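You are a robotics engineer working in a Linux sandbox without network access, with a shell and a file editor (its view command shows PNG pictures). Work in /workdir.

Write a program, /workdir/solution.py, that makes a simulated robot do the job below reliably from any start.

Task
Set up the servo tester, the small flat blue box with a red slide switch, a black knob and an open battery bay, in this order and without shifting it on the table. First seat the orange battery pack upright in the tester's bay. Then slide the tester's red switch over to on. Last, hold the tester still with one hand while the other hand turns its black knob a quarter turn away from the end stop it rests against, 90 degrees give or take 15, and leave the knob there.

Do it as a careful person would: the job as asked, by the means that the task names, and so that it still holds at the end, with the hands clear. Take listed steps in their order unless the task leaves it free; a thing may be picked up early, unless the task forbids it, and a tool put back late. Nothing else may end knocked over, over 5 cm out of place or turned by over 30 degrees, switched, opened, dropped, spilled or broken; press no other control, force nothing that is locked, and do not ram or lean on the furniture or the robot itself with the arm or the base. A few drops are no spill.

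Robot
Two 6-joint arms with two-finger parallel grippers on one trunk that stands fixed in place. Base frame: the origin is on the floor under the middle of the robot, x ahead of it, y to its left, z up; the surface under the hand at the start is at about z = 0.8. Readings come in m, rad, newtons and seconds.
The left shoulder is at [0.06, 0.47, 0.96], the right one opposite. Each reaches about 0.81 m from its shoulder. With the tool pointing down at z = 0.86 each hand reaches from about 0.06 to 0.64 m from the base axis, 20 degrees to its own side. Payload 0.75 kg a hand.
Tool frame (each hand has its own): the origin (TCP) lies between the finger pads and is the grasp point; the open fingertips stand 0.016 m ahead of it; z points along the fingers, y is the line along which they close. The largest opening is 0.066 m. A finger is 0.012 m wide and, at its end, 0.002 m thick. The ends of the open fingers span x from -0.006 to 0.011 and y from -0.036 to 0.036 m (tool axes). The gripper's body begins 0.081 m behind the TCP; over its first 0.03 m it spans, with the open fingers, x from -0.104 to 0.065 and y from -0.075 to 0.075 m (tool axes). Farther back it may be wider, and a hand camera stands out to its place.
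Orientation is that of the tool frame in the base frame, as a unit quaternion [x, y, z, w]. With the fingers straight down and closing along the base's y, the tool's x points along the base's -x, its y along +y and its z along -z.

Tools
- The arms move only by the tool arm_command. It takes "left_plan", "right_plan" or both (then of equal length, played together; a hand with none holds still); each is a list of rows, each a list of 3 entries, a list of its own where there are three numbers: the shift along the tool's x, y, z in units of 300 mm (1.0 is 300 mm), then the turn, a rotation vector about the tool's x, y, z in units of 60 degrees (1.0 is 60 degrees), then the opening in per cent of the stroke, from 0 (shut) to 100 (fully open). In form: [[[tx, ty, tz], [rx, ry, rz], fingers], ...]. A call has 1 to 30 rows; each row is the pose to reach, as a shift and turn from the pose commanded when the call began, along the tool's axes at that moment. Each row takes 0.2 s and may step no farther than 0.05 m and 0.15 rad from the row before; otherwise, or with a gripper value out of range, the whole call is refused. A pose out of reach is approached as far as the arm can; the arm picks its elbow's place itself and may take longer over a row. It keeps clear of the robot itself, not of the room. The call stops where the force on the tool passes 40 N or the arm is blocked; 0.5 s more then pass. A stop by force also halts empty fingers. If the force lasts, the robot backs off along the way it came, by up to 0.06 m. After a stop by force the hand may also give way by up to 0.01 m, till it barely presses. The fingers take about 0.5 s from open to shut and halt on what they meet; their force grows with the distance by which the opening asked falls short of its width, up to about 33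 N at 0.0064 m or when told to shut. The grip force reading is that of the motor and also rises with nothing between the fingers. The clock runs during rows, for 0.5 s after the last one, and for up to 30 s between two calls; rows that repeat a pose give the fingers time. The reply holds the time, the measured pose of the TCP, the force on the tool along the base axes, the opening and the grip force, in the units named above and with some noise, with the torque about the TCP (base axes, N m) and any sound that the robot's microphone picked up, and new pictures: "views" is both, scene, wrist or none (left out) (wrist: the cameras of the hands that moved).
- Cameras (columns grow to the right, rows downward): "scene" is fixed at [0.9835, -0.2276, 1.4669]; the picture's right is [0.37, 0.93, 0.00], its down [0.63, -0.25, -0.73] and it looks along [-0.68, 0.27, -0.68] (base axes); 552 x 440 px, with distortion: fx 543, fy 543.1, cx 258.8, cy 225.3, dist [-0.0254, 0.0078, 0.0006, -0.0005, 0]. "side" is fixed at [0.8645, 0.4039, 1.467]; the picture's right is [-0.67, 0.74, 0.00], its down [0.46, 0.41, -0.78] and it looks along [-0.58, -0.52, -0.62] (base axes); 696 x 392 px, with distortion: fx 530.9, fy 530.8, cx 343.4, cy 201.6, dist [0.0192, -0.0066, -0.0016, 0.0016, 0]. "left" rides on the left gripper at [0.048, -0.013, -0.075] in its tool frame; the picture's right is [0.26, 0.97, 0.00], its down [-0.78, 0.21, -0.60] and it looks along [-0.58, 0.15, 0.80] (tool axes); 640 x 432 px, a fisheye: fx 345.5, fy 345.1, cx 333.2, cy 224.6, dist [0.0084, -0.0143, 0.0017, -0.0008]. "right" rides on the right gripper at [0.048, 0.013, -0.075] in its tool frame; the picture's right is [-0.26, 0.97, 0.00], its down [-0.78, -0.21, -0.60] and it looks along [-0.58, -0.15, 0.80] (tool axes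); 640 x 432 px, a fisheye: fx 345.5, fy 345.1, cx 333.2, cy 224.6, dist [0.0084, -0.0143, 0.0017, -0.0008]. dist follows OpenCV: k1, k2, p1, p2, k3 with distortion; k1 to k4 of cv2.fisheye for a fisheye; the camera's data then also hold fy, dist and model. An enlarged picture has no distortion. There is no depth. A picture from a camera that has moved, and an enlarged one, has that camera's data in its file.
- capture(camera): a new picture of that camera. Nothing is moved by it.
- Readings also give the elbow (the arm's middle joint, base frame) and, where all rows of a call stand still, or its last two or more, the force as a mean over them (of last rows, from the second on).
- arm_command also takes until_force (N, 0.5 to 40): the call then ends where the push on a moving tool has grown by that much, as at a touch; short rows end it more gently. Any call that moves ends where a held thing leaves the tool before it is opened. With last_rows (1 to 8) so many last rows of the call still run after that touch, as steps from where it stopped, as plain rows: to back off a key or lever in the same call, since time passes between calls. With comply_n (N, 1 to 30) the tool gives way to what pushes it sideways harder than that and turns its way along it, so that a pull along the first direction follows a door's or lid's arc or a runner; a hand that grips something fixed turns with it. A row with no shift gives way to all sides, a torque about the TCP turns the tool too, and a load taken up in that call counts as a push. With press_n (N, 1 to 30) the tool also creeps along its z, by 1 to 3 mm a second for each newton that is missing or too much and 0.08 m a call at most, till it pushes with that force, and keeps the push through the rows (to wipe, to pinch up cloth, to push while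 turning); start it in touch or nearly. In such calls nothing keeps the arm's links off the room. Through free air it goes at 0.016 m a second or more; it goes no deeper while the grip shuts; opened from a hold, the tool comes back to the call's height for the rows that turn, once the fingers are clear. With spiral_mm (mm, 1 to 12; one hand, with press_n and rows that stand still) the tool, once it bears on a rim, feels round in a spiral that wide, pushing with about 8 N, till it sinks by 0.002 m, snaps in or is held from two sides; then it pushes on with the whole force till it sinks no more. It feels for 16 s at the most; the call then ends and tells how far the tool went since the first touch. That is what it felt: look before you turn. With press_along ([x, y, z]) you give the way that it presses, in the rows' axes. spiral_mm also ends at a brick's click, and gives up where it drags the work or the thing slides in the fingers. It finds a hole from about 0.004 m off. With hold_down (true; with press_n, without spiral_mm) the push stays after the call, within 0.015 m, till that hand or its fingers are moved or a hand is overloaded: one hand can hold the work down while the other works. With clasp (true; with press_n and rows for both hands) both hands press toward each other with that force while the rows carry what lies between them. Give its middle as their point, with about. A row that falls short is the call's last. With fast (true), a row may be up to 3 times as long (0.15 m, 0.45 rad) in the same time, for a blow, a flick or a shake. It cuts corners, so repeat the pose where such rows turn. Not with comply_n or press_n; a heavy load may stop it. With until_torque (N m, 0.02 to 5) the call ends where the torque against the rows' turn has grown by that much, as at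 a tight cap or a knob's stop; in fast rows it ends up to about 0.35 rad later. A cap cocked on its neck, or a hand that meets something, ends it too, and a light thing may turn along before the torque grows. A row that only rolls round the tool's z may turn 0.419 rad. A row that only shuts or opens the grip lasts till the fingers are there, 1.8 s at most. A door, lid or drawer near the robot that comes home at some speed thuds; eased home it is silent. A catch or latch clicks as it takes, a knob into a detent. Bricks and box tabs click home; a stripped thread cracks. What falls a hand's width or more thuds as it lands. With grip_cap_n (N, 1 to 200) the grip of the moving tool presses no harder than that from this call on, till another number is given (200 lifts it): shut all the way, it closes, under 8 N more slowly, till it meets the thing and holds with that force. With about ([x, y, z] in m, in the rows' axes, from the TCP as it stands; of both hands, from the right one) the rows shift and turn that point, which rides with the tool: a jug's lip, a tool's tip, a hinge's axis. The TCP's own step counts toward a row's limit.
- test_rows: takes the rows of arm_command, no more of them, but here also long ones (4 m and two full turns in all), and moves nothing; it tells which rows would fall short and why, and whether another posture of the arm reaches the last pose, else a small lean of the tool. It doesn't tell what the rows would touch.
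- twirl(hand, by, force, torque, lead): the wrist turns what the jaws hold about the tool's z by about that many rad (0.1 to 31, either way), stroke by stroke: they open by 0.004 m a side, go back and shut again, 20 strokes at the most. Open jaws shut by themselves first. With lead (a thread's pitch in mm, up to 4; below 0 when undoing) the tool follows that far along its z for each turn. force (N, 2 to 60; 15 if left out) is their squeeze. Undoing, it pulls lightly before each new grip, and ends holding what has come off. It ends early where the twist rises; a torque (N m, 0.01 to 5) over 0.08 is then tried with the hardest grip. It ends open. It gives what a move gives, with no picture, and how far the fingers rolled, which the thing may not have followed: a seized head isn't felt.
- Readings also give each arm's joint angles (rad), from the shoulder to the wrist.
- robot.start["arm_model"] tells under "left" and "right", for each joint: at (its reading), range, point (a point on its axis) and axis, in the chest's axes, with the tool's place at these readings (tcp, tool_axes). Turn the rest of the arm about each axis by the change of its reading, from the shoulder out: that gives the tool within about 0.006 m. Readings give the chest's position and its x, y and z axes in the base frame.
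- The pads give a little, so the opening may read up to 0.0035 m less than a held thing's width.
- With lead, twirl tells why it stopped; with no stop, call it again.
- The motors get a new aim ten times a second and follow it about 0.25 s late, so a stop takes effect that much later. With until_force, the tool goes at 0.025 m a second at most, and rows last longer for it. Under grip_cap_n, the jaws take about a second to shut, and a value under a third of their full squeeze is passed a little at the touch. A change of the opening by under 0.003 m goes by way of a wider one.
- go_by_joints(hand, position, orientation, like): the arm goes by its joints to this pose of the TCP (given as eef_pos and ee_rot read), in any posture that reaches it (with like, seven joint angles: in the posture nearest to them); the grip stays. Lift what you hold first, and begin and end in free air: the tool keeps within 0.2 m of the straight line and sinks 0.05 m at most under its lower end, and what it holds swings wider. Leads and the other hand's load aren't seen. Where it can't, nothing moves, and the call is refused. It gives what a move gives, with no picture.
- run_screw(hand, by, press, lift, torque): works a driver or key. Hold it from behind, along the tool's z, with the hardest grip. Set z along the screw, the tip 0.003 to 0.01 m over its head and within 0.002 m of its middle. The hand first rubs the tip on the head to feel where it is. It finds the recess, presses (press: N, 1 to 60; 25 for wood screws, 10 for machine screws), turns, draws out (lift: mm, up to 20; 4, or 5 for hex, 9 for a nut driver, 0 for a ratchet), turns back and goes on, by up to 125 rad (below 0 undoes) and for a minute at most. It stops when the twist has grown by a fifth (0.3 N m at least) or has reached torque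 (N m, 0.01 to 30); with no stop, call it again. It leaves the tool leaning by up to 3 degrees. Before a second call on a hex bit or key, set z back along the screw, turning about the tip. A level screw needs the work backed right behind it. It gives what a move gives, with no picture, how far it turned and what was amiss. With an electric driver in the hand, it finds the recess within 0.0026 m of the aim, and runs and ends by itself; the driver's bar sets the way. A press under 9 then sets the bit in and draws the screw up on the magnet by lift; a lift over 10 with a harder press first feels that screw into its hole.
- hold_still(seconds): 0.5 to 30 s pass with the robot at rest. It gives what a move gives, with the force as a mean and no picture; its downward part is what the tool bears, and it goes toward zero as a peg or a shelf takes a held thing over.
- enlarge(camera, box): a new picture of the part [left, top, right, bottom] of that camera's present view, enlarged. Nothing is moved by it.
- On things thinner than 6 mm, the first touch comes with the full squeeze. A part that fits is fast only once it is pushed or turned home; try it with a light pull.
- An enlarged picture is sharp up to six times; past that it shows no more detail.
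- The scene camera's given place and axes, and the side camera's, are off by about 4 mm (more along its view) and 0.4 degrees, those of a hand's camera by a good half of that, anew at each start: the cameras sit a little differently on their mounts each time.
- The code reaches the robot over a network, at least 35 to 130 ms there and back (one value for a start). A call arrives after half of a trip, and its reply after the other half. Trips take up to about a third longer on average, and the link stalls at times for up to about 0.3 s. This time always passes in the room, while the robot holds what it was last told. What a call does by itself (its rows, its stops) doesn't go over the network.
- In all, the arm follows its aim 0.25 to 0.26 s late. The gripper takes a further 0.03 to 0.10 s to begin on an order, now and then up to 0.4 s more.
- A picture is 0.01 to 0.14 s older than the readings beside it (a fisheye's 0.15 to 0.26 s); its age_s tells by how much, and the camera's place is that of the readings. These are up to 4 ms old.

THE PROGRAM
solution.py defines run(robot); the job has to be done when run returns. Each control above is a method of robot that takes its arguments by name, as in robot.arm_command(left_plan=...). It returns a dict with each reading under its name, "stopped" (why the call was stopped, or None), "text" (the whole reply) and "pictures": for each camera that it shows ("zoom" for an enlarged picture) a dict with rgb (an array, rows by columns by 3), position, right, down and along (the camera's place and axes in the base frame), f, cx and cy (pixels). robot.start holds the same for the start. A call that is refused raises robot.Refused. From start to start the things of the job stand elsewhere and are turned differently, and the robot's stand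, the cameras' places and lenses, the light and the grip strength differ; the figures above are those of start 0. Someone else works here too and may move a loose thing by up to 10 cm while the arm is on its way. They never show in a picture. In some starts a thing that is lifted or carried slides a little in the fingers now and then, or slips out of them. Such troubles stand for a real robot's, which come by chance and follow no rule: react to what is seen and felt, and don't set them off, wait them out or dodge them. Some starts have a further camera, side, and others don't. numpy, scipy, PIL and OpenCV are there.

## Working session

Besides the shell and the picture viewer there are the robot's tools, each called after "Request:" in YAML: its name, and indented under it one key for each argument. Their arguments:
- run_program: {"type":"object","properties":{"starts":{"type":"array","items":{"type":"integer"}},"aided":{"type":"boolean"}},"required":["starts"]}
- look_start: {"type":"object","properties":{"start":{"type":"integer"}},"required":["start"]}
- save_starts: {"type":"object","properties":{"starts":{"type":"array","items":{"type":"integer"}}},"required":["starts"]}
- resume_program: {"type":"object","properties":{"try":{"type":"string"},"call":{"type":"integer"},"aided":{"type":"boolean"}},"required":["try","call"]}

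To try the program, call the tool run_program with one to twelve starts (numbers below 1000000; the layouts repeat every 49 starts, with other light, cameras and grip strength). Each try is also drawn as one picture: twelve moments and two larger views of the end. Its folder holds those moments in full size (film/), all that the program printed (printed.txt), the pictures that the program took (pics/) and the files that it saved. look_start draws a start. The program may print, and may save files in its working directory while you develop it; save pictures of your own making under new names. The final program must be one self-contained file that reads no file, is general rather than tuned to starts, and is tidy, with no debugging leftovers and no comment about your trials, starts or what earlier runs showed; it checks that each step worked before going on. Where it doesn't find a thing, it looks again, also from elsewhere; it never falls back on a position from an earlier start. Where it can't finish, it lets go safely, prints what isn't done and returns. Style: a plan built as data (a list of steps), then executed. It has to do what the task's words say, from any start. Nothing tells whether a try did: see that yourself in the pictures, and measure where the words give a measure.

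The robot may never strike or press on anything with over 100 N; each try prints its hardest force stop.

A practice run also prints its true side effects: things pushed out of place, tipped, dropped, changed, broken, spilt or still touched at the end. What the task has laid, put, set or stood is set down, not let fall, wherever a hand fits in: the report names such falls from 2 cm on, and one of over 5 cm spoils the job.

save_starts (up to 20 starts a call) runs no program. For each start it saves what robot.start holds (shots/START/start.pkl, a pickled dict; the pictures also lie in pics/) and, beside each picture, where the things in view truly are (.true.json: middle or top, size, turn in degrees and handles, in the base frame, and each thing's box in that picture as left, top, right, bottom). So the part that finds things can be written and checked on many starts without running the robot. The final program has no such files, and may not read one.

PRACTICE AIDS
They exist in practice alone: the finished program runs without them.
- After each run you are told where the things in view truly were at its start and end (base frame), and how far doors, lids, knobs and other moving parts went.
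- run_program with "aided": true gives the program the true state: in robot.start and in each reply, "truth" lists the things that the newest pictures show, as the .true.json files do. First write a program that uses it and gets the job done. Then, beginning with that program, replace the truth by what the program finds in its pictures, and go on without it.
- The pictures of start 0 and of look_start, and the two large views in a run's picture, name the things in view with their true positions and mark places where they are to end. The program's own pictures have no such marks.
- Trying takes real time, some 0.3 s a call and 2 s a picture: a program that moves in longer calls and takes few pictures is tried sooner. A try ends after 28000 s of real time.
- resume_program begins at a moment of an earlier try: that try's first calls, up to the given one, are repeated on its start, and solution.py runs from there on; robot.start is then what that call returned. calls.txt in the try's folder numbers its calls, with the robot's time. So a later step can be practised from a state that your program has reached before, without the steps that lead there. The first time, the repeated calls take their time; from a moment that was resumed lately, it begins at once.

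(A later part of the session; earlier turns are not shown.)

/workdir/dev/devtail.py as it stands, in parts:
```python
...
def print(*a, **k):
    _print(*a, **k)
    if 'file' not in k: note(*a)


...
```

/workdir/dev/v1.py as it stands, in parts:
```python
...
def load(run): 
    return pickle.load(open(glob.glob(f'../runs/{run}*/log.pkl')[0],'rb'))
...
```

```bash
cd /workdir; awk '/== seat/{f=1} f' runs/021_start77/notes.txt | cut -c1-175 | sed 's/ terms.*//' | head -105
```

```text
== seat the battery pack in the bay
carry cost 1.1 r tilt36 bank -0 bend0.85 lift1.02 > r tilt36 bank -0 bend1.11 lift0.85 width 0.034000000000000016 seat
    16.9 r n22 way +++--+ miss [ 2  1 -7  2 -3 -4] mm [0.2 2.8 1.3]
sight right ['0.47', '0.47'] [150 297] [-2.1 -1.8 -5.4  4.6  1.  -3.9] surprise 8 sd [0.5 0.8 0.5] pack [-0.0 0.0 -0.0 | 0.0 -0.0 -0.0]
    24.9 r n26 way +-++-- miss [-1  6  4 -2 -2 -2] mm [ 0.4 -0.9 -4.9]
sight right ['0.60', '0.60'] [59 78] [ 0.6  0.2  1.1  0.3 -0.1 -0.1] surprise 0 sd [1.8 1.9 0.6] pack [-3.7 1.0 -0.0 | 0.0 -0.0 3.5]
    28.1 r n 9 way -+-++- miss [ 0 -4 -4 -5  8  7] mm [ 0.3 -0.2  3.4]
sight right ['0.65', '0.65'] [64 78] [ 0.3  0.  -0.3 -0.2  0.1 -0.1] surprise 0 sd [1.7 1.5 0.3] pack [-0.7 -0.1 0.0 | 0.0 0.0 -0.9]
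    30.9 r n 7 way ++--++ miss [ -3  -3   6   2  -3 -10] mm [ 1.1 -1.3  0. ]
    32.7 r n 3 way ++--++ miss [ 1  2  2 -2 -2  8] mm [-0.7 -0.3 -2.3]
sight right ['0.67', '0.68'] [67 78] [ 0.2  0.3 -0.3  0.  -0.1 -0. ] surprise 0 sd [1.6 1.4 0.2] pack [-0.1 -1.2 0.0 | -0.0 0.0 -0.2]
    34.8 r n 3 way 0-+0-- miss [ 0  8 -5  0 -1  3] mm [ 0.1  0.6 -3.1]
    36.6 r n 3 way 0-+0+- miss [ 0  4 -4  0  6 -2] mm [-0.1 -0.3 -1.9]
sight right ['0.70', '0.70'] [69 78] [-0.1 -0.   0.  -0.  -0.   0. ] surprise 0 sd [1.5 1.3 0.2] pack [0.2 0.2 -0.0 | 0.0 0.0 0.2]
gripped 0.033 0.034000000000000016 [1.3 -0.2 1.0 | 0.2 0.3 -0.1]
    47.7 r n35 way -++--+ miss [-1  6  0  8 -2 -4] mm [-0.7  0.4 -4. ]
track [[50, 66], [40, 66], [37, 64]] tester [[44, 95], [225, 289], [166, 192]] [0.2 -1.2 0.8 | -0.1 -0.2 -1.0] sd [0.1 0.1 0.3 0.3 0.3 0.6] view [-0.8  0.7  0.5 -0.1  0.1 -0.1
    50.1 r n 4 way --+--+ miss [-2  2  3  6 -4 -1] mm [-0.3 -0.1 -2.8]
    52.1 r n 4 way +++--+ miss [-1 -2  3  2  0  0] mm [-0.4 -0.6  0.1]
track [[46, 66], [39, 66], [33, 64]] tester [[46, 98], [228, 302], [178, 207]] [0.4 -0.1 0.0 | -0.1 -0.0 -0.3] sd [0.1 0.1 0.3 0.3 0.3 0.7] view [-0.4 -0.2  0.1 -0.  -0.  -0. 
off [1.1 -0.3 0.1 | -0.3 -0.0 -0.4] [  1.1  -0.5 -35.9]
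    54.4 r n 3 way ++0--- miss [ 1  1 -2 -2  2 -1] mm [0.2 0.1 0. ]
track [[49, 65], [45, 66], [35, 65]] tester [[46, 100], [229, 304], [180, 207]] [-0.0 0.1 0.1 | -0.0 0.2 -0.1] sd [0.1 0.1 0.3 0.3 0.3 0.7] view [ 0.1 -0.   0.1  0.   0.   0. 
off [-0.2 0.3 0.2 | 0.1 0.0 0.0] [ -0.2   0.3 -35.8]
    57.5 r n 7 way 0++--+ miss [  0 -10  -3 -15  -4   0] mm [3.1 0.5 7.9]
lowered [-6.8 1.7 -4.8 | -0.7 -1.0 -0.0] [3.1 0.5 7.9]
While trying to seat the battery pack in the bay: the battery pack does not go down.
   TRUTH ry pack ([0.528, -0.163, 0.887], 67.0, 0);  switch 0.0;  tester ([0.563, -0.138, 0.822], 65.0, 0); er knob -70.0
== recover
    63.5 r n20 way +--+++ miss [ 2 -3  6 -2 -6  2] mm [-0.7  0.5 -0.3]
    67.9 r n16 way --++-- miss [-1  5 -3 -5  1 -3] mm [ 1.2 -0.9 -0.3]
tester in scene 0.70 [565.5 -136.7 800.0 | 0.0 0.0 65.4]
tester in side 0.72 [565.7 -137.0 800.0 | -0.0 0.0 65.4]
inspect [[253, 348], [260, 336]] [0.0 0.0 0.0 | -0.0 0.0 0.0]
seated? [[0, 48], [0, 48]] [0.0 -0.0 0.0 | -0.0 -0.0 0.0]
controls 0.0 [159.2 159.4]
   TRUTH ry pack ([0.319, -0.362, 0.991], 113.0, 26);  switch 0.0;  tester ([0.563, -0.138, 0.822], 65.0, 0); er knob -70.0; contact -0.0
== seat the battery pack in the bay
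carry cost 0.7 r tilt36 bank -0 bend1.08 lift0.81 > r tilt36 bank -0 bend1.11 lift0.85 width 0.034000000000000016 seat
    74.3 r n17 way ++--++ miss [-3 -6  3  5 -1  4] mm [-0.2 -1.2  1.3]
sight right ['0.31', '0.31'] [101 307] [-2.2  0.2 -4.9  4.2  1.3 -3.5] surprise 8 sd [1.2 1.9 2.5] pack [-0.0 0.0 0.0 | -0.0 -0.0 0.0]
    78.0 r n11 way -++--+ miss [-1  0 -1 -1  1 -1] mm [ 0.5 -0.5  0.2]
track [[50, 66], [38, 67], [37, 64]] tester [[42, 85], [224, 291], [158, 182]] [1.4 -0.7 0.2 | -0.3 -0.1 0.1] sd [0.1 0.1 0.3 0.3 0.3 0.6] view [-1.  -1.1  0.   0.1 -0.2 -0.1]
    80.6 r n 5 way +++--+ miss [ 2  2 -3 -3  4  4] mm [-0.2  0.5  0. ]
    82.6 r n 4 way -++--+ miss [ 0  3 -1  0 -1  0] mm [-0.   0.4 -1.4]
track [[50, 64], [44, 66], [36, 65]] tester [[49, 101], [228, 300], [178, 208]] [0.1 0.1 -0.2 | -0.2 0.2 -0.4] sd [0.1 0.1 0.3 0.3 0.3 0.7] view [-0.  -0.1 -0.1  0.1 -0.  -0. 
off [-0.2 -0.1 -1.6 | -0.3 0.1 -0.4] [ -0.2  -0.3 -37.6]
    85.8 r n 7 way 0++--+ miss [-1 -2  0  5 -1 -6] mm [-0.  -0.   0.4]
lowered [-0.2 -0.0 -0.4 | -0.1 0.2 -0.1] [-0.  -0.   0.4]
    88.4 r n 7 way 0++--+ miss [-1  3 -4  3  3 -4] mm [ 0.3 -0.  -0.8]
lowered [0.3 0.1 0.8 | 0.1 0.1 -0.1] [ 0.3 -0.  -0.8]
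   press right lead [-0. 20. 12. 18.  1. -0.] e [ -1. -10.  -6. -11.  -2.   2.] [2.8, 2.6, 12.9]
pressed [-0.6 -0.1 -0.3 | -0.3 -0.1 -0.0]
    98.0 r n18 way +--+++ miss [-3  2 -7  3 -1 -4] mm [1.6 0.5 0.7]
   102.4 r n16 way --++-- miss [ 2  0  3 -6  0  2] mm [-0.5 -0.7 -1.1]
inspect [[239, 333], [252, 326]] [0.0 -0.0 -0.0 | -0.0 0.0 0.0]
seated? [[45, 48], [39, 48]] [0.0 0.4 -0.5 | -0.2 -0.7 0.5]
controls 0.0 [159.2 159.5]
   TRUTH ry pack ([0.527, -0.163, 0.858], 67.0, 0);  switch 0.0;  tester ([0.563, -0.138, 0.822], 65.0, 0); er knob -70.0
== slide the switch to on
slide cost 0.4 r tilt24 bank  6 bend1.11 lift0.90 0 z [ 0.41  0.02 -0.91] tips [[-60.0, -24.0, 25.0], [-60.0, -24.0, 25.0]] room 13
   108.2 r n17 way -+++-- miss [-2 -8  8  0 -3 -2] mm [-0.6 -1.5  1.9]
sight right ['0.63', '0.63'] [114 162] [ 0.7 -1.1  0.9  0.3  0.1 -0.9] surprise 2 sd [0.6 0.4 0.4] pack [0.0 -0.0 0.0 | 0.0 0.0 -0.0]
   111.7 r n10 way ++-+-- miss [ 2  4 -8  0  5  3] mm [0.5 1.5 0.2]
sight right ['0.70', '0.70'] [ 89 108] [ 0.6  0.2  0.5 -0.   0.1 -0.1] surprise 1 sd [0.3 0.3 0.3] pack [0.0 -0.0 0.0 | 0.0 0.0 -0.0]
   114.1 r n 5 way -+++-- miss [-1  2 -3  3  3 -7] mm [ 0.2  0.3 -0. ]
   116.4 r n 5 way 0+++-- miss [-1  2  0  0  1 -1] mm [-0.1 -0.9 -1.3]
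   118.5 r n 4 way ++--++ miss [ 1  3 -3 -5  3  1] mm [ 0.  -0.2 -1. ]
controls None []
   pushed [ 3.8 -0.1 -1. ]
   120.8 r n 4 way ++-0++ miss [ 0 -2  7 -3 -4 -1] mm [-0.8 -1.1 -0.9]
controls None []
   pushed [ 6.5  0.2 -0.9]
   123.0 r n 4 way ++-0++ miss [-1  1  0 -7 -1  5] mm [ 0.4 -1.4 -1.2]
controls None []
   pushed [ 9.4 -1.  -1.2]
   TEXT ['heard: click']
   125.2 r n 4 way ++-+++ miss [ 1  0  1 -4 -2  6] mm [ 0.   0.2 -0.2]
controls None []
   pushed [13.6  0.1 -0.2]
   127.2 r n 3 way 0+-++- miss [-4  2 -2 -2  3 -6] mm [ 0.8 -2.1 -0.8]
controls None []
   pushed [13.5 -1.6 -0.8]
   129.3 r n 3 way --++-- miss [ 0 -1  0 -1  1 -2] mm [-0.2  0.1  0.3]
   134.4 r n15 way --+-++ miss [ 0  2 -1 -2 -2  1] mm [ 0.7 -0.1 -0.8]
   139.0 r n17 way +-+-++ miss [-6  0 -1  1 -2 -9] mm [ 1.3 -1.2  0.4]
inspect [[238, 333], [252, 326]] [0.0 -0.0 -0.0 | -0.0 0.0 0.0]
seated? [[45, 48], [39, 48]] [0.0 0.4 -0.4 | -0.1 -0.6 0.5]
controls 11.9 [159.  159.8]
   TRUTH ry pack ([0.527, -0.163, 0.858], 67.0, 0);  switch 0.012;  tester ([0.563, -0.138, 0.822], 66.0, 0); er knob -70.0
== turn the knob a quarter turn while holding the tester
turn cost 9.6 r tilt22 bank 16 bend0.59 lift1.17 -15 hold l tilt54 bank-31 bend0.68 lift1.25 [57. 36. 25.]
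   145.9 l n22 way -++--+ miss [-1 -2  1  8 -3 -6] mm [0.1 0.4 0.3]
sight left ['0.31', '0.31'] [ 84 248] [-5.5 -5.2 -6.6  2.7 -2.5 -2.7] surprise 4 sd [2.6 0.8 1.5] pack [-0.0 0.0 0.0 | -0.0 0.0 0.0]
   149.6 l n11 way -+-++- miss [  2  -5  10 -14   0  17] mm [-0.3  1.4  0.4]
sight left ['0.59', '0.59'] [128 197] [-2.5 -2.2  2.3 -0.1 -0.1  0.8] surprise 2 sd [0.5 0.3 0.4] pack [-0.0 0.0 0.0 | -0.0 0.0 0.0]
   152.0 l n 5 way ++--++ miss [ -1  -1   0  16   2 -17] mm [-0.2  0.6 -0.7]
   154.2 l n 5 way 0+0--+ miss [-1  3 -3 -4  1  9] mm [-0.5 -0.8 -0.9]
   press left lead [-0. 47. 28. 19. 18. -0.] e [ -0. -42. -17. -12. -14. -10.] [7.1, -4.7, 18.3]
holding [65.3 44.1 34.2 | 110.7 110.9 -79.2] [65.7 43.4 36.7 | 110.5 110.7 -79.4]
   161.1 r n18 way ++++-- miss [ 3 -1  0 -2  4 10] mm [-1.5  0.9  0.2]
sight right ['0.58', '0.58'] [207 338] [-0.2  0.2  0.5  0.2  0.2  0.1] surprise 1 sd [0.5 0.5 0.5] pack [-0.0 0.0 0.0 | -0.0 0.0 0.0]
   164.7 r n11 way ++--++ miss [ 1 -2  4  5 -1 -2] mm [-1.4  1.1 -0.1]
sight right ['0.51', '0.51'] [ 99 176] [ 1.  -0.5 -0.2  0.1 -0.   0.1] surprise 2 sd [0.3 0.3 0.3] pack [-0.0 0.0 0.0 | -0.0 0.0 0.0]
   167.2 r n 5 way 0++--0 miss [-1  3 -8 -5  8  1] mm [ 0.8 -1.2  0.4]
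```

```bash
cd /workdir; awk '/== seat/{f=1} f' runs/021_start32/notes.txt | cut -c1-175 | sed 's/ terms.*//' | grep -v -E "^ +[0-9.]+ [lr] n" 
```

```text
== seat the battery pack in the bay
carry cost 3.0 r tilt54 bank -0 bend0.95 lift1.07 > r tilt54 bank -0 bend0.72 lift1.14 width 0.022000000000000006 seat
sight right ['0.44', '0.43'] [143 316] [ 7.6 -6.2 13.8  3.6  2.5 -1.7] surprise 8 sd [0.7 0.7 0.9] pack [0.0 -0.0 0.0 | 0.0 0.0 0.0]
sight right ['0.44', '0.44'] [43 78] [0.  1.6 0.9 0.2 0.1 0. ] surprise 0 sd [1.9 2.5 1.1] pack [-1.8 1.1 -0.0 | -0.0 0.0 -0.0]
sight right ['0.76', '0.77'] [75 78] [-0.2  0.3  1.3  0.1  0.1  0. ] surprise 1 sd [1.9 1.8 0.8] pack [1.4 0.7 -0.0 | -0.0 0.0 -0.6]
sight right ['0.45', '0.49'] [48 78] [ 0.1  0.1  0.7  0.  -0.3  0. ] surprise 1 sd [1.8 1.6 0.8] pack [0.0 0.4 -0.0 | 0.0 0.0 1.4]
sight right ['0.51', '0.51'] [50 78] [ 0.1 -0.1  0.6 -0.  -0.1  0. ] surprise 1 sd [1.5 1.4 0.6] pack [0.3 0.3 -0.0 | 0.0 -0.0 0.3]
gripped 0.0209 0.022000000000000006 [-0.2 1.2 -0.9 | -0.5 0.1 0.2]
track [[34, 48], [0, 0], [51, 70]] tester [[67, 135], [70, 75], [149, 160]] [-1.3 -0.9 -1.0 | -0.2 0.4 -2.1] sd [0.3 0.5 0.4 0.6 0.4 0.8] view [-0.4 -0.5 -1.2 -0.2  0.5  0.2]
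track [[43, 49], [3, 5], [50, 69]] tester [[88, 133], [66, 85], [191, 215]] [-0.3 -0.5 0.3 | 0.4 -0.2 1.6] sd [0.2 0.4 0.4 0.5 0.4 0.9] view [ 0.8 -0.1 -0.1  0.2 -0.  -0.1]
off [-0.8 -1.5 -0.6 | 0.5 -0.3 1.4] [ -0.6  -1.3 -36.6]
track [[44, 50], [4, 6], [48, 69]] tester [[87, 135], [72, 76], [188, 211]] [0.3 0.4 -0.3 | 0.2 -0.1 0.0] sd [0.2 0.3 0.3 0.5 0.3 0.9] view [-0.2  0.  -0.3  0.   0.1 -0. ]
off [-0.3 0.8 -0.7 | 0.2 -0.1 -0.1] [ -0.3   0.9 -36.7]
lowered [1.7 0.4 -1.0 | 0.1 0.0 0.0] [0.4 0.3 1.9]
lowered [0.4 0.9 -0.0 | 0.1 0.0 0.1] [0.8 0.4 0.4]
   press right lead [ -0.  23.  12. -26.  -1.  -0.] e [-2. -8. -7. 19.  3. -7.] [10.2, 5.3, 11.2]
pressed [0.1 -1.1 0.0 | 0.1 0.1 0.1]
inspect [[268, 300], [257, 330]] [-0.0 -0.0 -0.0 | 0.0 -0.0 0.0]
seated? [[46, 48], [33, 48]] [-0.3 -1.9 0.0 | 0.2 0.2 -0.4]
controls 0.2 [160.  159.8]
   TRUTH ry pack ([0.545, -0.051, 0.858], -82.0, 0);  switch 0.0;  tester ([0.559, -0.01, 0.822], 98.0, 0); er knob -70.0
== slide the switch to on
slide cost 1.3 r tilt52 bank 43 bend0.84 lift1.17 0 z [ 0.74 -0.28 -0.62] tips [[-56.0, -29.0, 27.0], [-56.0, -29.0, 27.0]] room 15
sight right ['0.29', '0.29'] [ 75 242] [ 1.3  0.1 -0.   0.9 -0.2 -0.4] surprise 4 sd [0.8 0.5 0.7] pack [0.0 0.0 0.0 | -0.0 -0.0 -0.0]
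inspect [[125, 144], [259, 330]] [0.0 0.0 -0.0 | 0.0 -0.0 0.0]
sight right ['0.39', '0.39'] [ 49 105] [-1.  -0.7 -1.4  0.   0.1  0. ] surprise 5 sd [0.5 0.4 0.5] pack [0.0 0.0 0.0 | 0.0 0.0 0.0]
controls None []
   pushed [ 3.3 -1.9  2.4]
controls None []
   pushed [ 6.6  0.6 -0.4]
controls None []
   pushed [11.5 -0.7  2.7]
   TEXT ['heard: click']
controls None []
   pushed [14.9 -1.3  0.1]
controls None []
   pushed [15.2  0.6 -0.4]
inspect [[266, 300], [272, 330]] [0.2 -0.1 -0.0 | 0.0 -0.0 0.2]
seated? [[45, 48], [32, 48]] [-0.2 -2.0 0.0 | 0.1 0.1 -0.4]
controls 12.0 [160.  159.9]
   TRUTH ry pack ([0.545, -0.05, 0.858], -81.0, 0);  switch 0.012;  tester ([0.559, -0.01, 0.822], 98.0, 0); er knob -70.0
== turn the knob a quarter turn while holding the tester
turn cost 3.1 l tilt45 bank -8 bend0.99 lift1.04 -45 hold r tilt40 bank 24 bend0.82 lift1.11 [-55. -35.  24.]
sight right ['0.38', '0.38'] [105 258] [-0.5  0.3 -0.1 -0.1  0.1  0.1] surprise 0 sd [0.8 0.4 0.9] pack [0.0 0.0 0.0 | 0.0 0.0 0.0]
sight right ['0.45', '0.45'] [39 67] [-0.5 -0.3 -1.   0.1 -0.   0. ] surprise 2 sd [0.6 0.3 0.5] pack [0.0 0.0 0.0 | 0.0 0.0 0.0]
   press right lead [ -0.  45.  26. -16.  22.  -0.] e [  0. -37. -18.  18. -23.   0.] [6.9, 4.0, 16.7]
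holding [-64.0 -31.5 35.5 | 90.7 106.5 -0.4] [-63.2 -31.6 38.3 | 90.5 106.8 -0.2]
sight left ['0.16', '0.46'] [140 283] [-15.6 -10.6  11.2  -4.5   0.   -0.1] surprise 7 sd [0.7 0.7 0.9] pack [0.0 0.0 0.0 | 0.0 0.0 0.0]
sight left ['0.39', '0.39'] [ 63 141] [ 4.   4.5 -1.1 -0.2 -0.7  0.3] surprise 10 sd [0.5 0.1 0.4] pack [0.0 0.0 0.0 | 0.0 0.0 0.0]
knob gripped 0.023 [0.4 0.6 1.9] bend 0.90
inspect [[28, 41], [144, 208]] [-0.6 1.2 -0.0 | 0.0 -0.0 -0.4]
sight left ['0.37', '0.37'] [ 56 131] [-0.  -0.2  0.1 -0.  -0.  -0.1] surprise 0 sd [0.5 0.2 0.3] pack [-0.0 0.0 0.0 | 0.0 0.0 0.0]
controls 12.0 [111.9]
turned 47.9990791588517 holder [2.6 -2.4 1.0 | 0.2 0.1 0.2]
   TRUTH ry pack ([0.543, -0.051, 0.858], -82.0, 0);  switch 0.012;  tester ([0.558, -0.011, 0.822], 98.0, 0); er knob -23.0
knob gripped 0.0234 [0.  1.3 0.6] bend 0.91
inspect [[28, 41], [130, 197]] [-0.5 1.7 -0.0 | 0.0 -0.0 1.0]
sight left ['0.38', '0.38'] [ 63 145] [-0.1 -0.1  0.3 -0.  -0.  -0.1] surprise 1 sd [0.4 0.1 0.3] pack [-0.0 -0.0 0.0 | -0.0 -0.0 0.0]
controls 11.7 [72.]
turned 87.91290373363132 holder [3.3 -2.2 0.4 | 0.2 0.3 0.2]
   TRUTH ry pack ([0.543, -0.052, 0.858], -81.0, 0);  switch 0.012;  tester ([0.556, -0.011, 0.822], 99.0, 0); er knob 18.7
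inspect [[267, 300], [275, 331]] [-0.1 0.1 -0.0 | 0.0 -0.0 -0.1]
seated? [[45, 48], [32, 48]] [-0.2 -2.0 -0.0 | -0.0 -0.1 -0.4]
controls 12.0 [71.1 71.2]
   TRUTH ry pack ([0.542, -0.052, 0.858], -81.0, 0);  switch 0.012;  tester ([0.556, -0.011, 0.822], 99.0, 0); er knob 18.7
All steps are done.
calls 126 pictures 47 clock 226.5
```

```bash
cd /workdir; awk '/== seat/{f=1} f' runs/021_start77/notes.txt | cut -c1-175 | sed 's/ terms.*//' | sed -n '105,190p'; python3 - <<'E'
import pickle
d=pickle.load(open('runs/021_start77/log.pkl','rb'))
for i,(n,kw,r) in enumerate(d['log']):
    if 'clock' in r and 47<r['clock']<60 or 80<r.get('clock',0)<91:
        t={t['name']:t for t in r.get('truth') or []}
        print(i,r['clock'],r['right_eef_pos'],r['right_ft_force'],t.get('battery pack'), r['right_opening'])
E
```

```text
   167.2 r n 5 way 0++--0 miss [-1  3 -8 -5  8  1] mm [ 0.8 -1.2  0.4]
   169.4 r n 5 way ++++-- miss [ 0  2  4  4 -7 -5] mm [-0.1  0.4 -2.1]
knob gripped 0.0247 [ 0.3 -1.4  1.7] bend 0.60
   TEXT ['stopped in row 3 (right hand): the force on the tool passed its limit at 40 N (the readings are from after the stop); the commanded pose is now the measured one']
   !! right stopped in row 3 (right hand): the force on the tool passed its limit at 40 N (the readings are from after the stop); the commanded pose is now the measured one []
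   172.3 r n 5 way +-+--+ miss [ -30   18  -35  119   41 -326] mm [-0.4  0.6  0.6]
   177.4 r n 9 way -+-++- miss [ 2  1 -3 -3 -1  8] mm [-0.1  1.3  0.4]
inspect [[139, 226], [156, 223]] [-0.7 0.4 -0.0 | 0.0 0.0 0.4]
sight right ['0.54', '0.54'] [107 179] [ 0.5  0.3 -0.3  0.1 -0.1  0. ] surprise 1 sd [0.3 0.3 0.2] pack [-0.0 0.0 0.0 | 0.0 -0.0 -0.0]
controls 11.7 [161.1 161.1]
turned -1.8216683521575472 holder [2.5 -0.1 0.9 | 0.2 0.3 -0.1]
   TRUTH ry pack ([0.526, -0.164, 0.858], 67.0, 0);  switch 0.012;  tester ([0.562, -0.138, 0.822], 66.0, 0); er knob -70.0
   180.6 r n 6 way -+++-- miss [ 0 -1 -8 -1  6 -1] mm [0.7 0.4 3. ]
   182.9 r n 5 way 0+++-- miss [ 1  2 -6 -7  4  8] mm [ 0.5 -0.1  0.5]
   press left lead [-0. 47. 28. 20. 18. -0.] e [  1. -42. -20. -13.  -5. -10.] [-15.4, 11.2, 22.8]
knob gripped 0.0235 [ 2.6 -1.   5.6] bend 0.60
   189.9 r n 5 way +-+--+ miss [ 0 -3  6  0 -8 -5] mm [ 0.1  0.2 -0. ]
   194.7 r n13 way -+-++- miss [-1 -6 18  2 -9 -4] mm [-1.1 -1.5 -2. ]
inspect [[139, 225], [164, 233]] [0.4 -0.5 0.0 | -0.0 0.0 0.5]
sight right ['0.50', '0.50'] [ 97 175] [-0.3 -0.3  0.2 -0.   0.   0. ] surprise 1 sd [0.3 0.3 0.3] pack [-0.0 0.0 -0.0 | 0.0 -0.0 -0.0]
controls 12.0 [146.5 146.6]
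turned 12.703783158159311 holder [3.4 0.2 0.8 | 0.3 0.7 -0.5]
   TRUTH ry pack ([0.527, -0.164, 0.858], 68.0, 0);  switch 0.012;  tester ([0.563, -0.138, 0.822], 66.0, 0); er knob -55.6
   197.7 r n 5 way ++-0-0 miss [ 1  6 -8  1  2  1] mm [ 0.4  1.1 -1. ]
   199.8 r n 5 way 0+++-- miss [ 2  0  6 -1 -6  3] mm [-0.7  0.4 -2. ]
   201.7 r n 3 way -0-++- miss [ 1  0  2 -1 -3  3] mm [-0.3  0.5 -0.7]
knob gripped 0.0237 [-0.  -1.6  3.6] bend 0.59
   205.9 r n 5 way +-+--+ miss [ 0 -1  2  1 -3 -2] mm [ 0.1  0.2 -0.1]
   210.9 r n13 way -+-++- miss [ 1  0 -5  3  8 -3] mm [-1.1  0.7  1.1]
inspect [[140, 227], [162, 233]] [0.3 -0.4 -0.0 | 0.0 0.0 0.3]
sight right ['0.56', '0.56'] [110 178] [0.  0.1 0.  0.  0.  0. ] surprise 0 sd [0.2 0.3 0.2] pack [0.0 0.0 0.0 | 0.0 0.0 0.0]
controls 11.9 [132.6 131.7]
turned 27.1404025554249 holder [3.0 0.3 1.1 | 0.3 0.7 -0.5]
   TRUTH ry pack ([0.528, -0.164, 0.858], 68.0, 0);  switch 0.012;  tester ([0.564, -0.138, 0.822], 67.0, 0); er knob -41.0
   214.0 r n 5 way 0++--- miss [ 0  2  4 -5 -5  0] mm [ 0.2 -0.7 -2.4]
   216.0 r n 4 way 0+++-- miss [0 1 0 2 1 3] mm [-0.2  0.  -0.4]
knob gripped 0.0241 [ 0.7 -1.2  3.7] bend 0.59
   219.8 r n 5 way +-+--+ miss [-1  0  1  1 -2 -2] mm [ 0.2 -0.  -0.1]
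   224.6 r n12 way -+-++- miss [ 0  6 -2  2 -3  0] mm [ 0.2  0.4 -3. ]
inspect [[135, 220], [149, 218]] [0.4 -0.5 -0.0 | 0.0 0.0 0.4]
sight right ['0.55', '0.55'] [107 175] [-0.2 -0.  -0.4 -0.1  0.   0. ] surprise 1 sd [0.2 0.2 0.2] pack [-0.0 0.0 0.0 | -0.0 -0.0 -0.0]
controls 11.8 []
turned 42.079557973268315 holder [2.9 0.3 1.2 | 0.3 0.7 -0.5]
   TRUTH ry pack ([0.529, -0.164, 0.858], 68.0, 0);  switch 0.012;  tester ([0.564, -0.138, 0.822], 67.0, 0); er knob -26.1
   227.4 r n 4 way 0+++-- miss [ 1 -4  1  1  4  2] mm [-1.1  0.7  2.2]
   229.6 r n 5 way -+++-- miss [  2   3 -10  -4   4   4] mm [0.9 1.1 1.5]
   231.5 r n 3 way --++-- miss [ 2 -2 -2  1  2 -3] mm [-0.5  1.6  2.2]
   233.3 r n 3 way -++--+ miss [  0  -3  13   0 -10  -3] mm [-0.7 -0.6 -2.3]
   235.2 r n 3 way 0+-0++ miss [ 0 -1 -2  0  4 -4] mm [-0.2  0.   1.3]
knob gripped 0.0226 [ 2.8 -1.3  7.3] bend 0.58
   239.3 r n 5 way +-+--+ miss [ 0  0 -1 -2  2  4] mm [-0.1 -0.1  0.3]
   244.3 r n13 way -+-++- miss [ 1 -6 -1 -1  2 -1] mm [0.1 0.3 3.8]
inspect [[141, 232], [159, 227]] [0.2 -0.3 -0.0 | -0.0 0.0 0.2]
sight right ['0.56', '0.56'] [111 180] [ 0.2 -0.1  0.4  0.  -0.  -0. ] surprise 1 sd [0.3 0.3 0.3] pack [0.0 -0.0 0.0 | 0.0 0.0 -0.0]
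controls 11.9 []
turned 57.2263586235226 holder [2.8 0.4 1.3 | 0.3 0.6 -0.5]
   TRUTH ry pack ([0.529, -0.164, 0.858], 69.0, 0);  switch 0.012;  tester ([0.564, -0.138, 0.822], 67.0, 0); er knob -11.1
   247.5 r n 5 way 0+++-- miss [-3 -1  7  4 -8 -1] mm [ 1.  -1.2 -0.9]
   249.7 r n 5 way +++--- miss [-1  1  0  3  3 -2] mm [-0.5 -0.3 -0.7]
knob gripped 0.0237 [ 0.5 -1.7  4.1] bend 0.58
   253.5 r n 5 way +-+--+ miss [ 1  2 -4 -2  4  3] mm [-0.   0.2 -0. ]
   258.3 r n12 way -+-++- miss [-1 -2 -7 -1  6  2] mm [ 0.9 -0.   3.4]
inspect [[138, 229], [157, 226]] [0.3 -0.4 -0.0 | 0.0 0.0 0.3]
sight right ['0.56', '0.56'] [113 182] [-0.1  0.2  0.3  0.1  0.  -0. ] surprise 1 sd [0.3 0.3 0.2] pack [0.0 -0.0 0.0 | 0.0 -0.0 -0.0]
controls 11.9 []
turned 72.2766493458859 holder [2.7 0.5 1.2 | 0.3 0.6 -0.5]
   TRUTH ry pack ([0.53, -0.164, 0.858], 69.0, 0);  switch 0.012;  tester ([0.565, -0.138, 0.822], 68.0, 0); er knob 3.7
   261.4 r n 5 way 0+++-- miss [-1  4  1  2 -3 -1] mm [ 0.2 -0.4 -2.6]
   263.4 r n 4 way +++0-- miss [-2  4 -3 -2  0  1] mm [ 1.1 -1.4 -1.8]
   265.2 r n 3 way +-++0- miss [ 0 -5 12 -1 -8 -4] mm [-0.8 -0.5 -0.5]
knob gripped 0.0232 [ 0.7 -1.5  5.8] bend 0.58
   269.5 r n 5 way +-+--+ miss [ 1 -4 -7  3 10 -1] mm [-0.6  1.4  4.4]
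   274.8 r n14 way -+-++- miss [  0   4 -10  -5   4   8] mm [1.2 0.1 0.8]
inspect [[135, 221], [154, 222]] [1.2 -1.6 0.0 | -0.0 0.0 1.6]
sight right ['0.54', '0.54'] [106 176] [-0.2 -0.3 -0.6 -0.1 -0.   0.1] surprise 2 sd [0.2 0.3 0.2] pack [0.0 0.0 0.0 | -0.0 -0.0 0.0]
controls 11.8 [70.4]
turned 88.87318495296012 holder [2.7 0.5 1.2 | 0.3 0.6 -0.5]
   TRUTH ry pack ([0.533, -0.166, 0.858], 69.0, 0);  switch 0.012;  tester ([0.567, -0.137, 0.822], 69.0, 0); er knob 19.9
   281.1 r n17 way --++-- miss [ 0 -7 14  4 -9 -5] mm [-1.7 -0.3 -0.4]
   285.1 r n14 way --+-+- miss [ 1  7 -3 -1  1  3] mm [ 1.   0.4 -1. ]
   291.1 l n18 way +-+--+ miss [  2   0 -10   5  -5  -6] mm [ 3.8 -0.4  3.8]
   297.1 l n22 way +-+++- miss [ 4 -2 10 -8  2  7] mm [-2.8  0.6 -2.6]
inspect [[237, 331], [247, 327]] [-0.0 -0.0 -0.0 | -0.0 0.0 -0.0]
seated? [[45, 48], [41, 48]] [-0.7 -0.6 -0.4 | -0.1 -0.8 -1.2]
controls 11.9 [70.4 69.5]
   TRUTH ry pack ([0.533, -0.166, 0.858], 69.0, 0);  switch 0.012;  tester ([0.567, -0.137, 0.822], 69.0, 0); er knob 19.9
27 47.7 [0.5267, -0.1587, 0.933] [-0.2, -1.1, -2.7] {'name': 'battery pack', 'centre': [0.525, -0.163, 0.899], 'size': [0.034, 0.022, 0.072], 'yaw': 66.0, 'tilt': 1, 'foot_top_z': [0.863, 0.935]} 0.033
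31 50.1 [0.5281, -0.1595, 0.9253] [2.8, 3.1, -3.1] {'name': 'battery pack', 'centre': [0.527, -0.164, 0.891], 'size': [0.034, 0.022, 0.072], 'yaw': 67.0, 'tilt': 0, 'foot_top_z': [0.855, 0.927]} 0.033
32 52.1 [0.528, -0.1599, 0.9212] [-6.2, -7.3, -3.5] {'name': 'battery pack', 'centre': [0.527, -0.164, 0.887], 'size': [0.034, 0.022, 0.072], 'yaw': 67.0, 'tilt': 0, 'foot_top_z': [0.851, 0.923]} 0.033
36 54.4 [0.5288, -0.1588, 0.9211] [-4.8, -5.1, -3.0] {'name': 'battery pack', 'centre': [0.528, -0.164, 0.887], 'size': [0.034, 0.022, 0.072], 'yaw': 67.0, 'tilt': 0, 'foot_top_z': [0.851, 0.923]} 0.033
40 57.5 [0.5316, -0.158, 0.9139] [6.7, 6.9, 2.7] {'name': 'battery pack', 'centre': [0.531, -0.163, 0.88], 'size': [0.034, 0.022, 0.072], 'yaw': 67.0, 'tilt': 1, 'foot_top_z': [0.844, 0.916]} 0.033
41 58.2 [0.5314, -0.1582, 0.9139] [-7.9, -8.3, -5.4] {'name': 'battery pack', 'centre': [0.531, -0.163, 0.88], 'size': [0.034, 0.022, 0.072], 'yaw': 67.0, 'tilt': 1, 'foot_top_z': [0.844, 0.916]} 0.033
56 80.6 [0.5285, -0.1587, 0.928] [-0.5, -2.9, -2.6] {'name': 'battery pack', 'centre': [0.527, -0.163, 0.894], 'size': [0.034, 0.022, 0.072], 'yaw': 66.0, 'tilt': 0, 'foot_top_z': [0.858, 0.93]} 0.033
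57 82.6 [0.5286, -0.1587, 0.9195] [6.2, 6.9, -2.7] {'name': 'battery pack', 'centre': [0.527, -0.163, 0.885], 'size': [0.034, 0.022, 0.072], 'yaw': 67.0, 'tilt': 0, 'foot_top_z': [0.849, 0.922]} 0.033
61 85.8 [0.5284, -0.1587, 0.9065] [-1.0, -1.2, -3.6] {'name': 'battery pack', 'centre': [0.527, -0.164, 0.873], 'size': [0.034, 0.022, 0.072], 'yaw': 67.0, 'tilt': 0, 'foot_top_z': [0.837, 0.909]} 0.033
62 88.4 [0.5287, -0.1586, 0.8933] [0.6, 0.1, -2.6] {'name': 'battery pack', 'centre': [0.527, -0.164, 0.859], 'size': [0.034, 0.022, 0.072], 'yaw': 67.0, 'tilt': 0, 'foot_top_z': [0.823, 0.896]} 0.033
63 90.4 [0.5287, -0.158, 0.8918] [2.8, 2.6, 12.9] {'name': 'battery pack', 'centre': [0.527, -0.163, 0.858], 'size': [0.034, 0.022, 0.072], 'yaw': 67.0, 'tilt': 0, 'foot_top_z': [0.822, 0.894]} 0.033
```

```bash
cd /workdir; ls; ls dev; wc -l dev/*.py solution.py
```

```text
dev
dev_bak1
layouts.json
mont.py
p.sh
pics
runs
s.sh
shots
solution.py
start0
summ.py
summ2.py
tile.py
a1.py
a2.py
a3.py
a4.py
a5.py
a6.py
a7.py
a8.py
arm.py
base.py
bench.py
build.py
dbg.py
devtail.py
e1.py
e2.py
e3.py
e4.py
geom.py
j1.py
job.py
plan.py
t2.py
t3.py
t_k.py
t_plan.py
t_rand.py
t_sl.py
t_sl2.py
t_spot.py
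t_survey.py
t_turn.py
t_vant.py
t_wrong.py
v1.py
vision.py
    14 dev/a1.py
    30 dev/a2.py
    25 dev/a3.py
    13 dev/a4.py
    61 dev/a5.py
    41 dev/a6.py
    24 dev/a7.py
    14 dev/a8.py
   348 dev/arm.py
   100 dev/base.py
   198 dev/bench.py
    13 dev/build.py
    24 dev/dbg.py
    67 dev/devtail.py
    35 dev/e1.py
    24 dev/e2.py
    14 dev/e3.py
    15 dev/e4.py
    85 dev/geom.py
    13 dev/j1.py
   277 dev/job.py
   227 dev/plan.py
    19 dev/t2.py
    22 dev/t3.py
    12 dev/t_k.py
    12 dev/t_plan.py
    22 dev/t_rand.py
    14 dev/t_sl.py
    27 dev/t_sl2.py
    15 dev/t_spot.py
    11 dev/t_survey.py
    18 dev/t_turn.py
    25 dev/t_vant.py
    19 dev/t_wrong.py
    15 dev/v1.py
   438 dev/vision.py
  1645 solution.py
  3976 total
```

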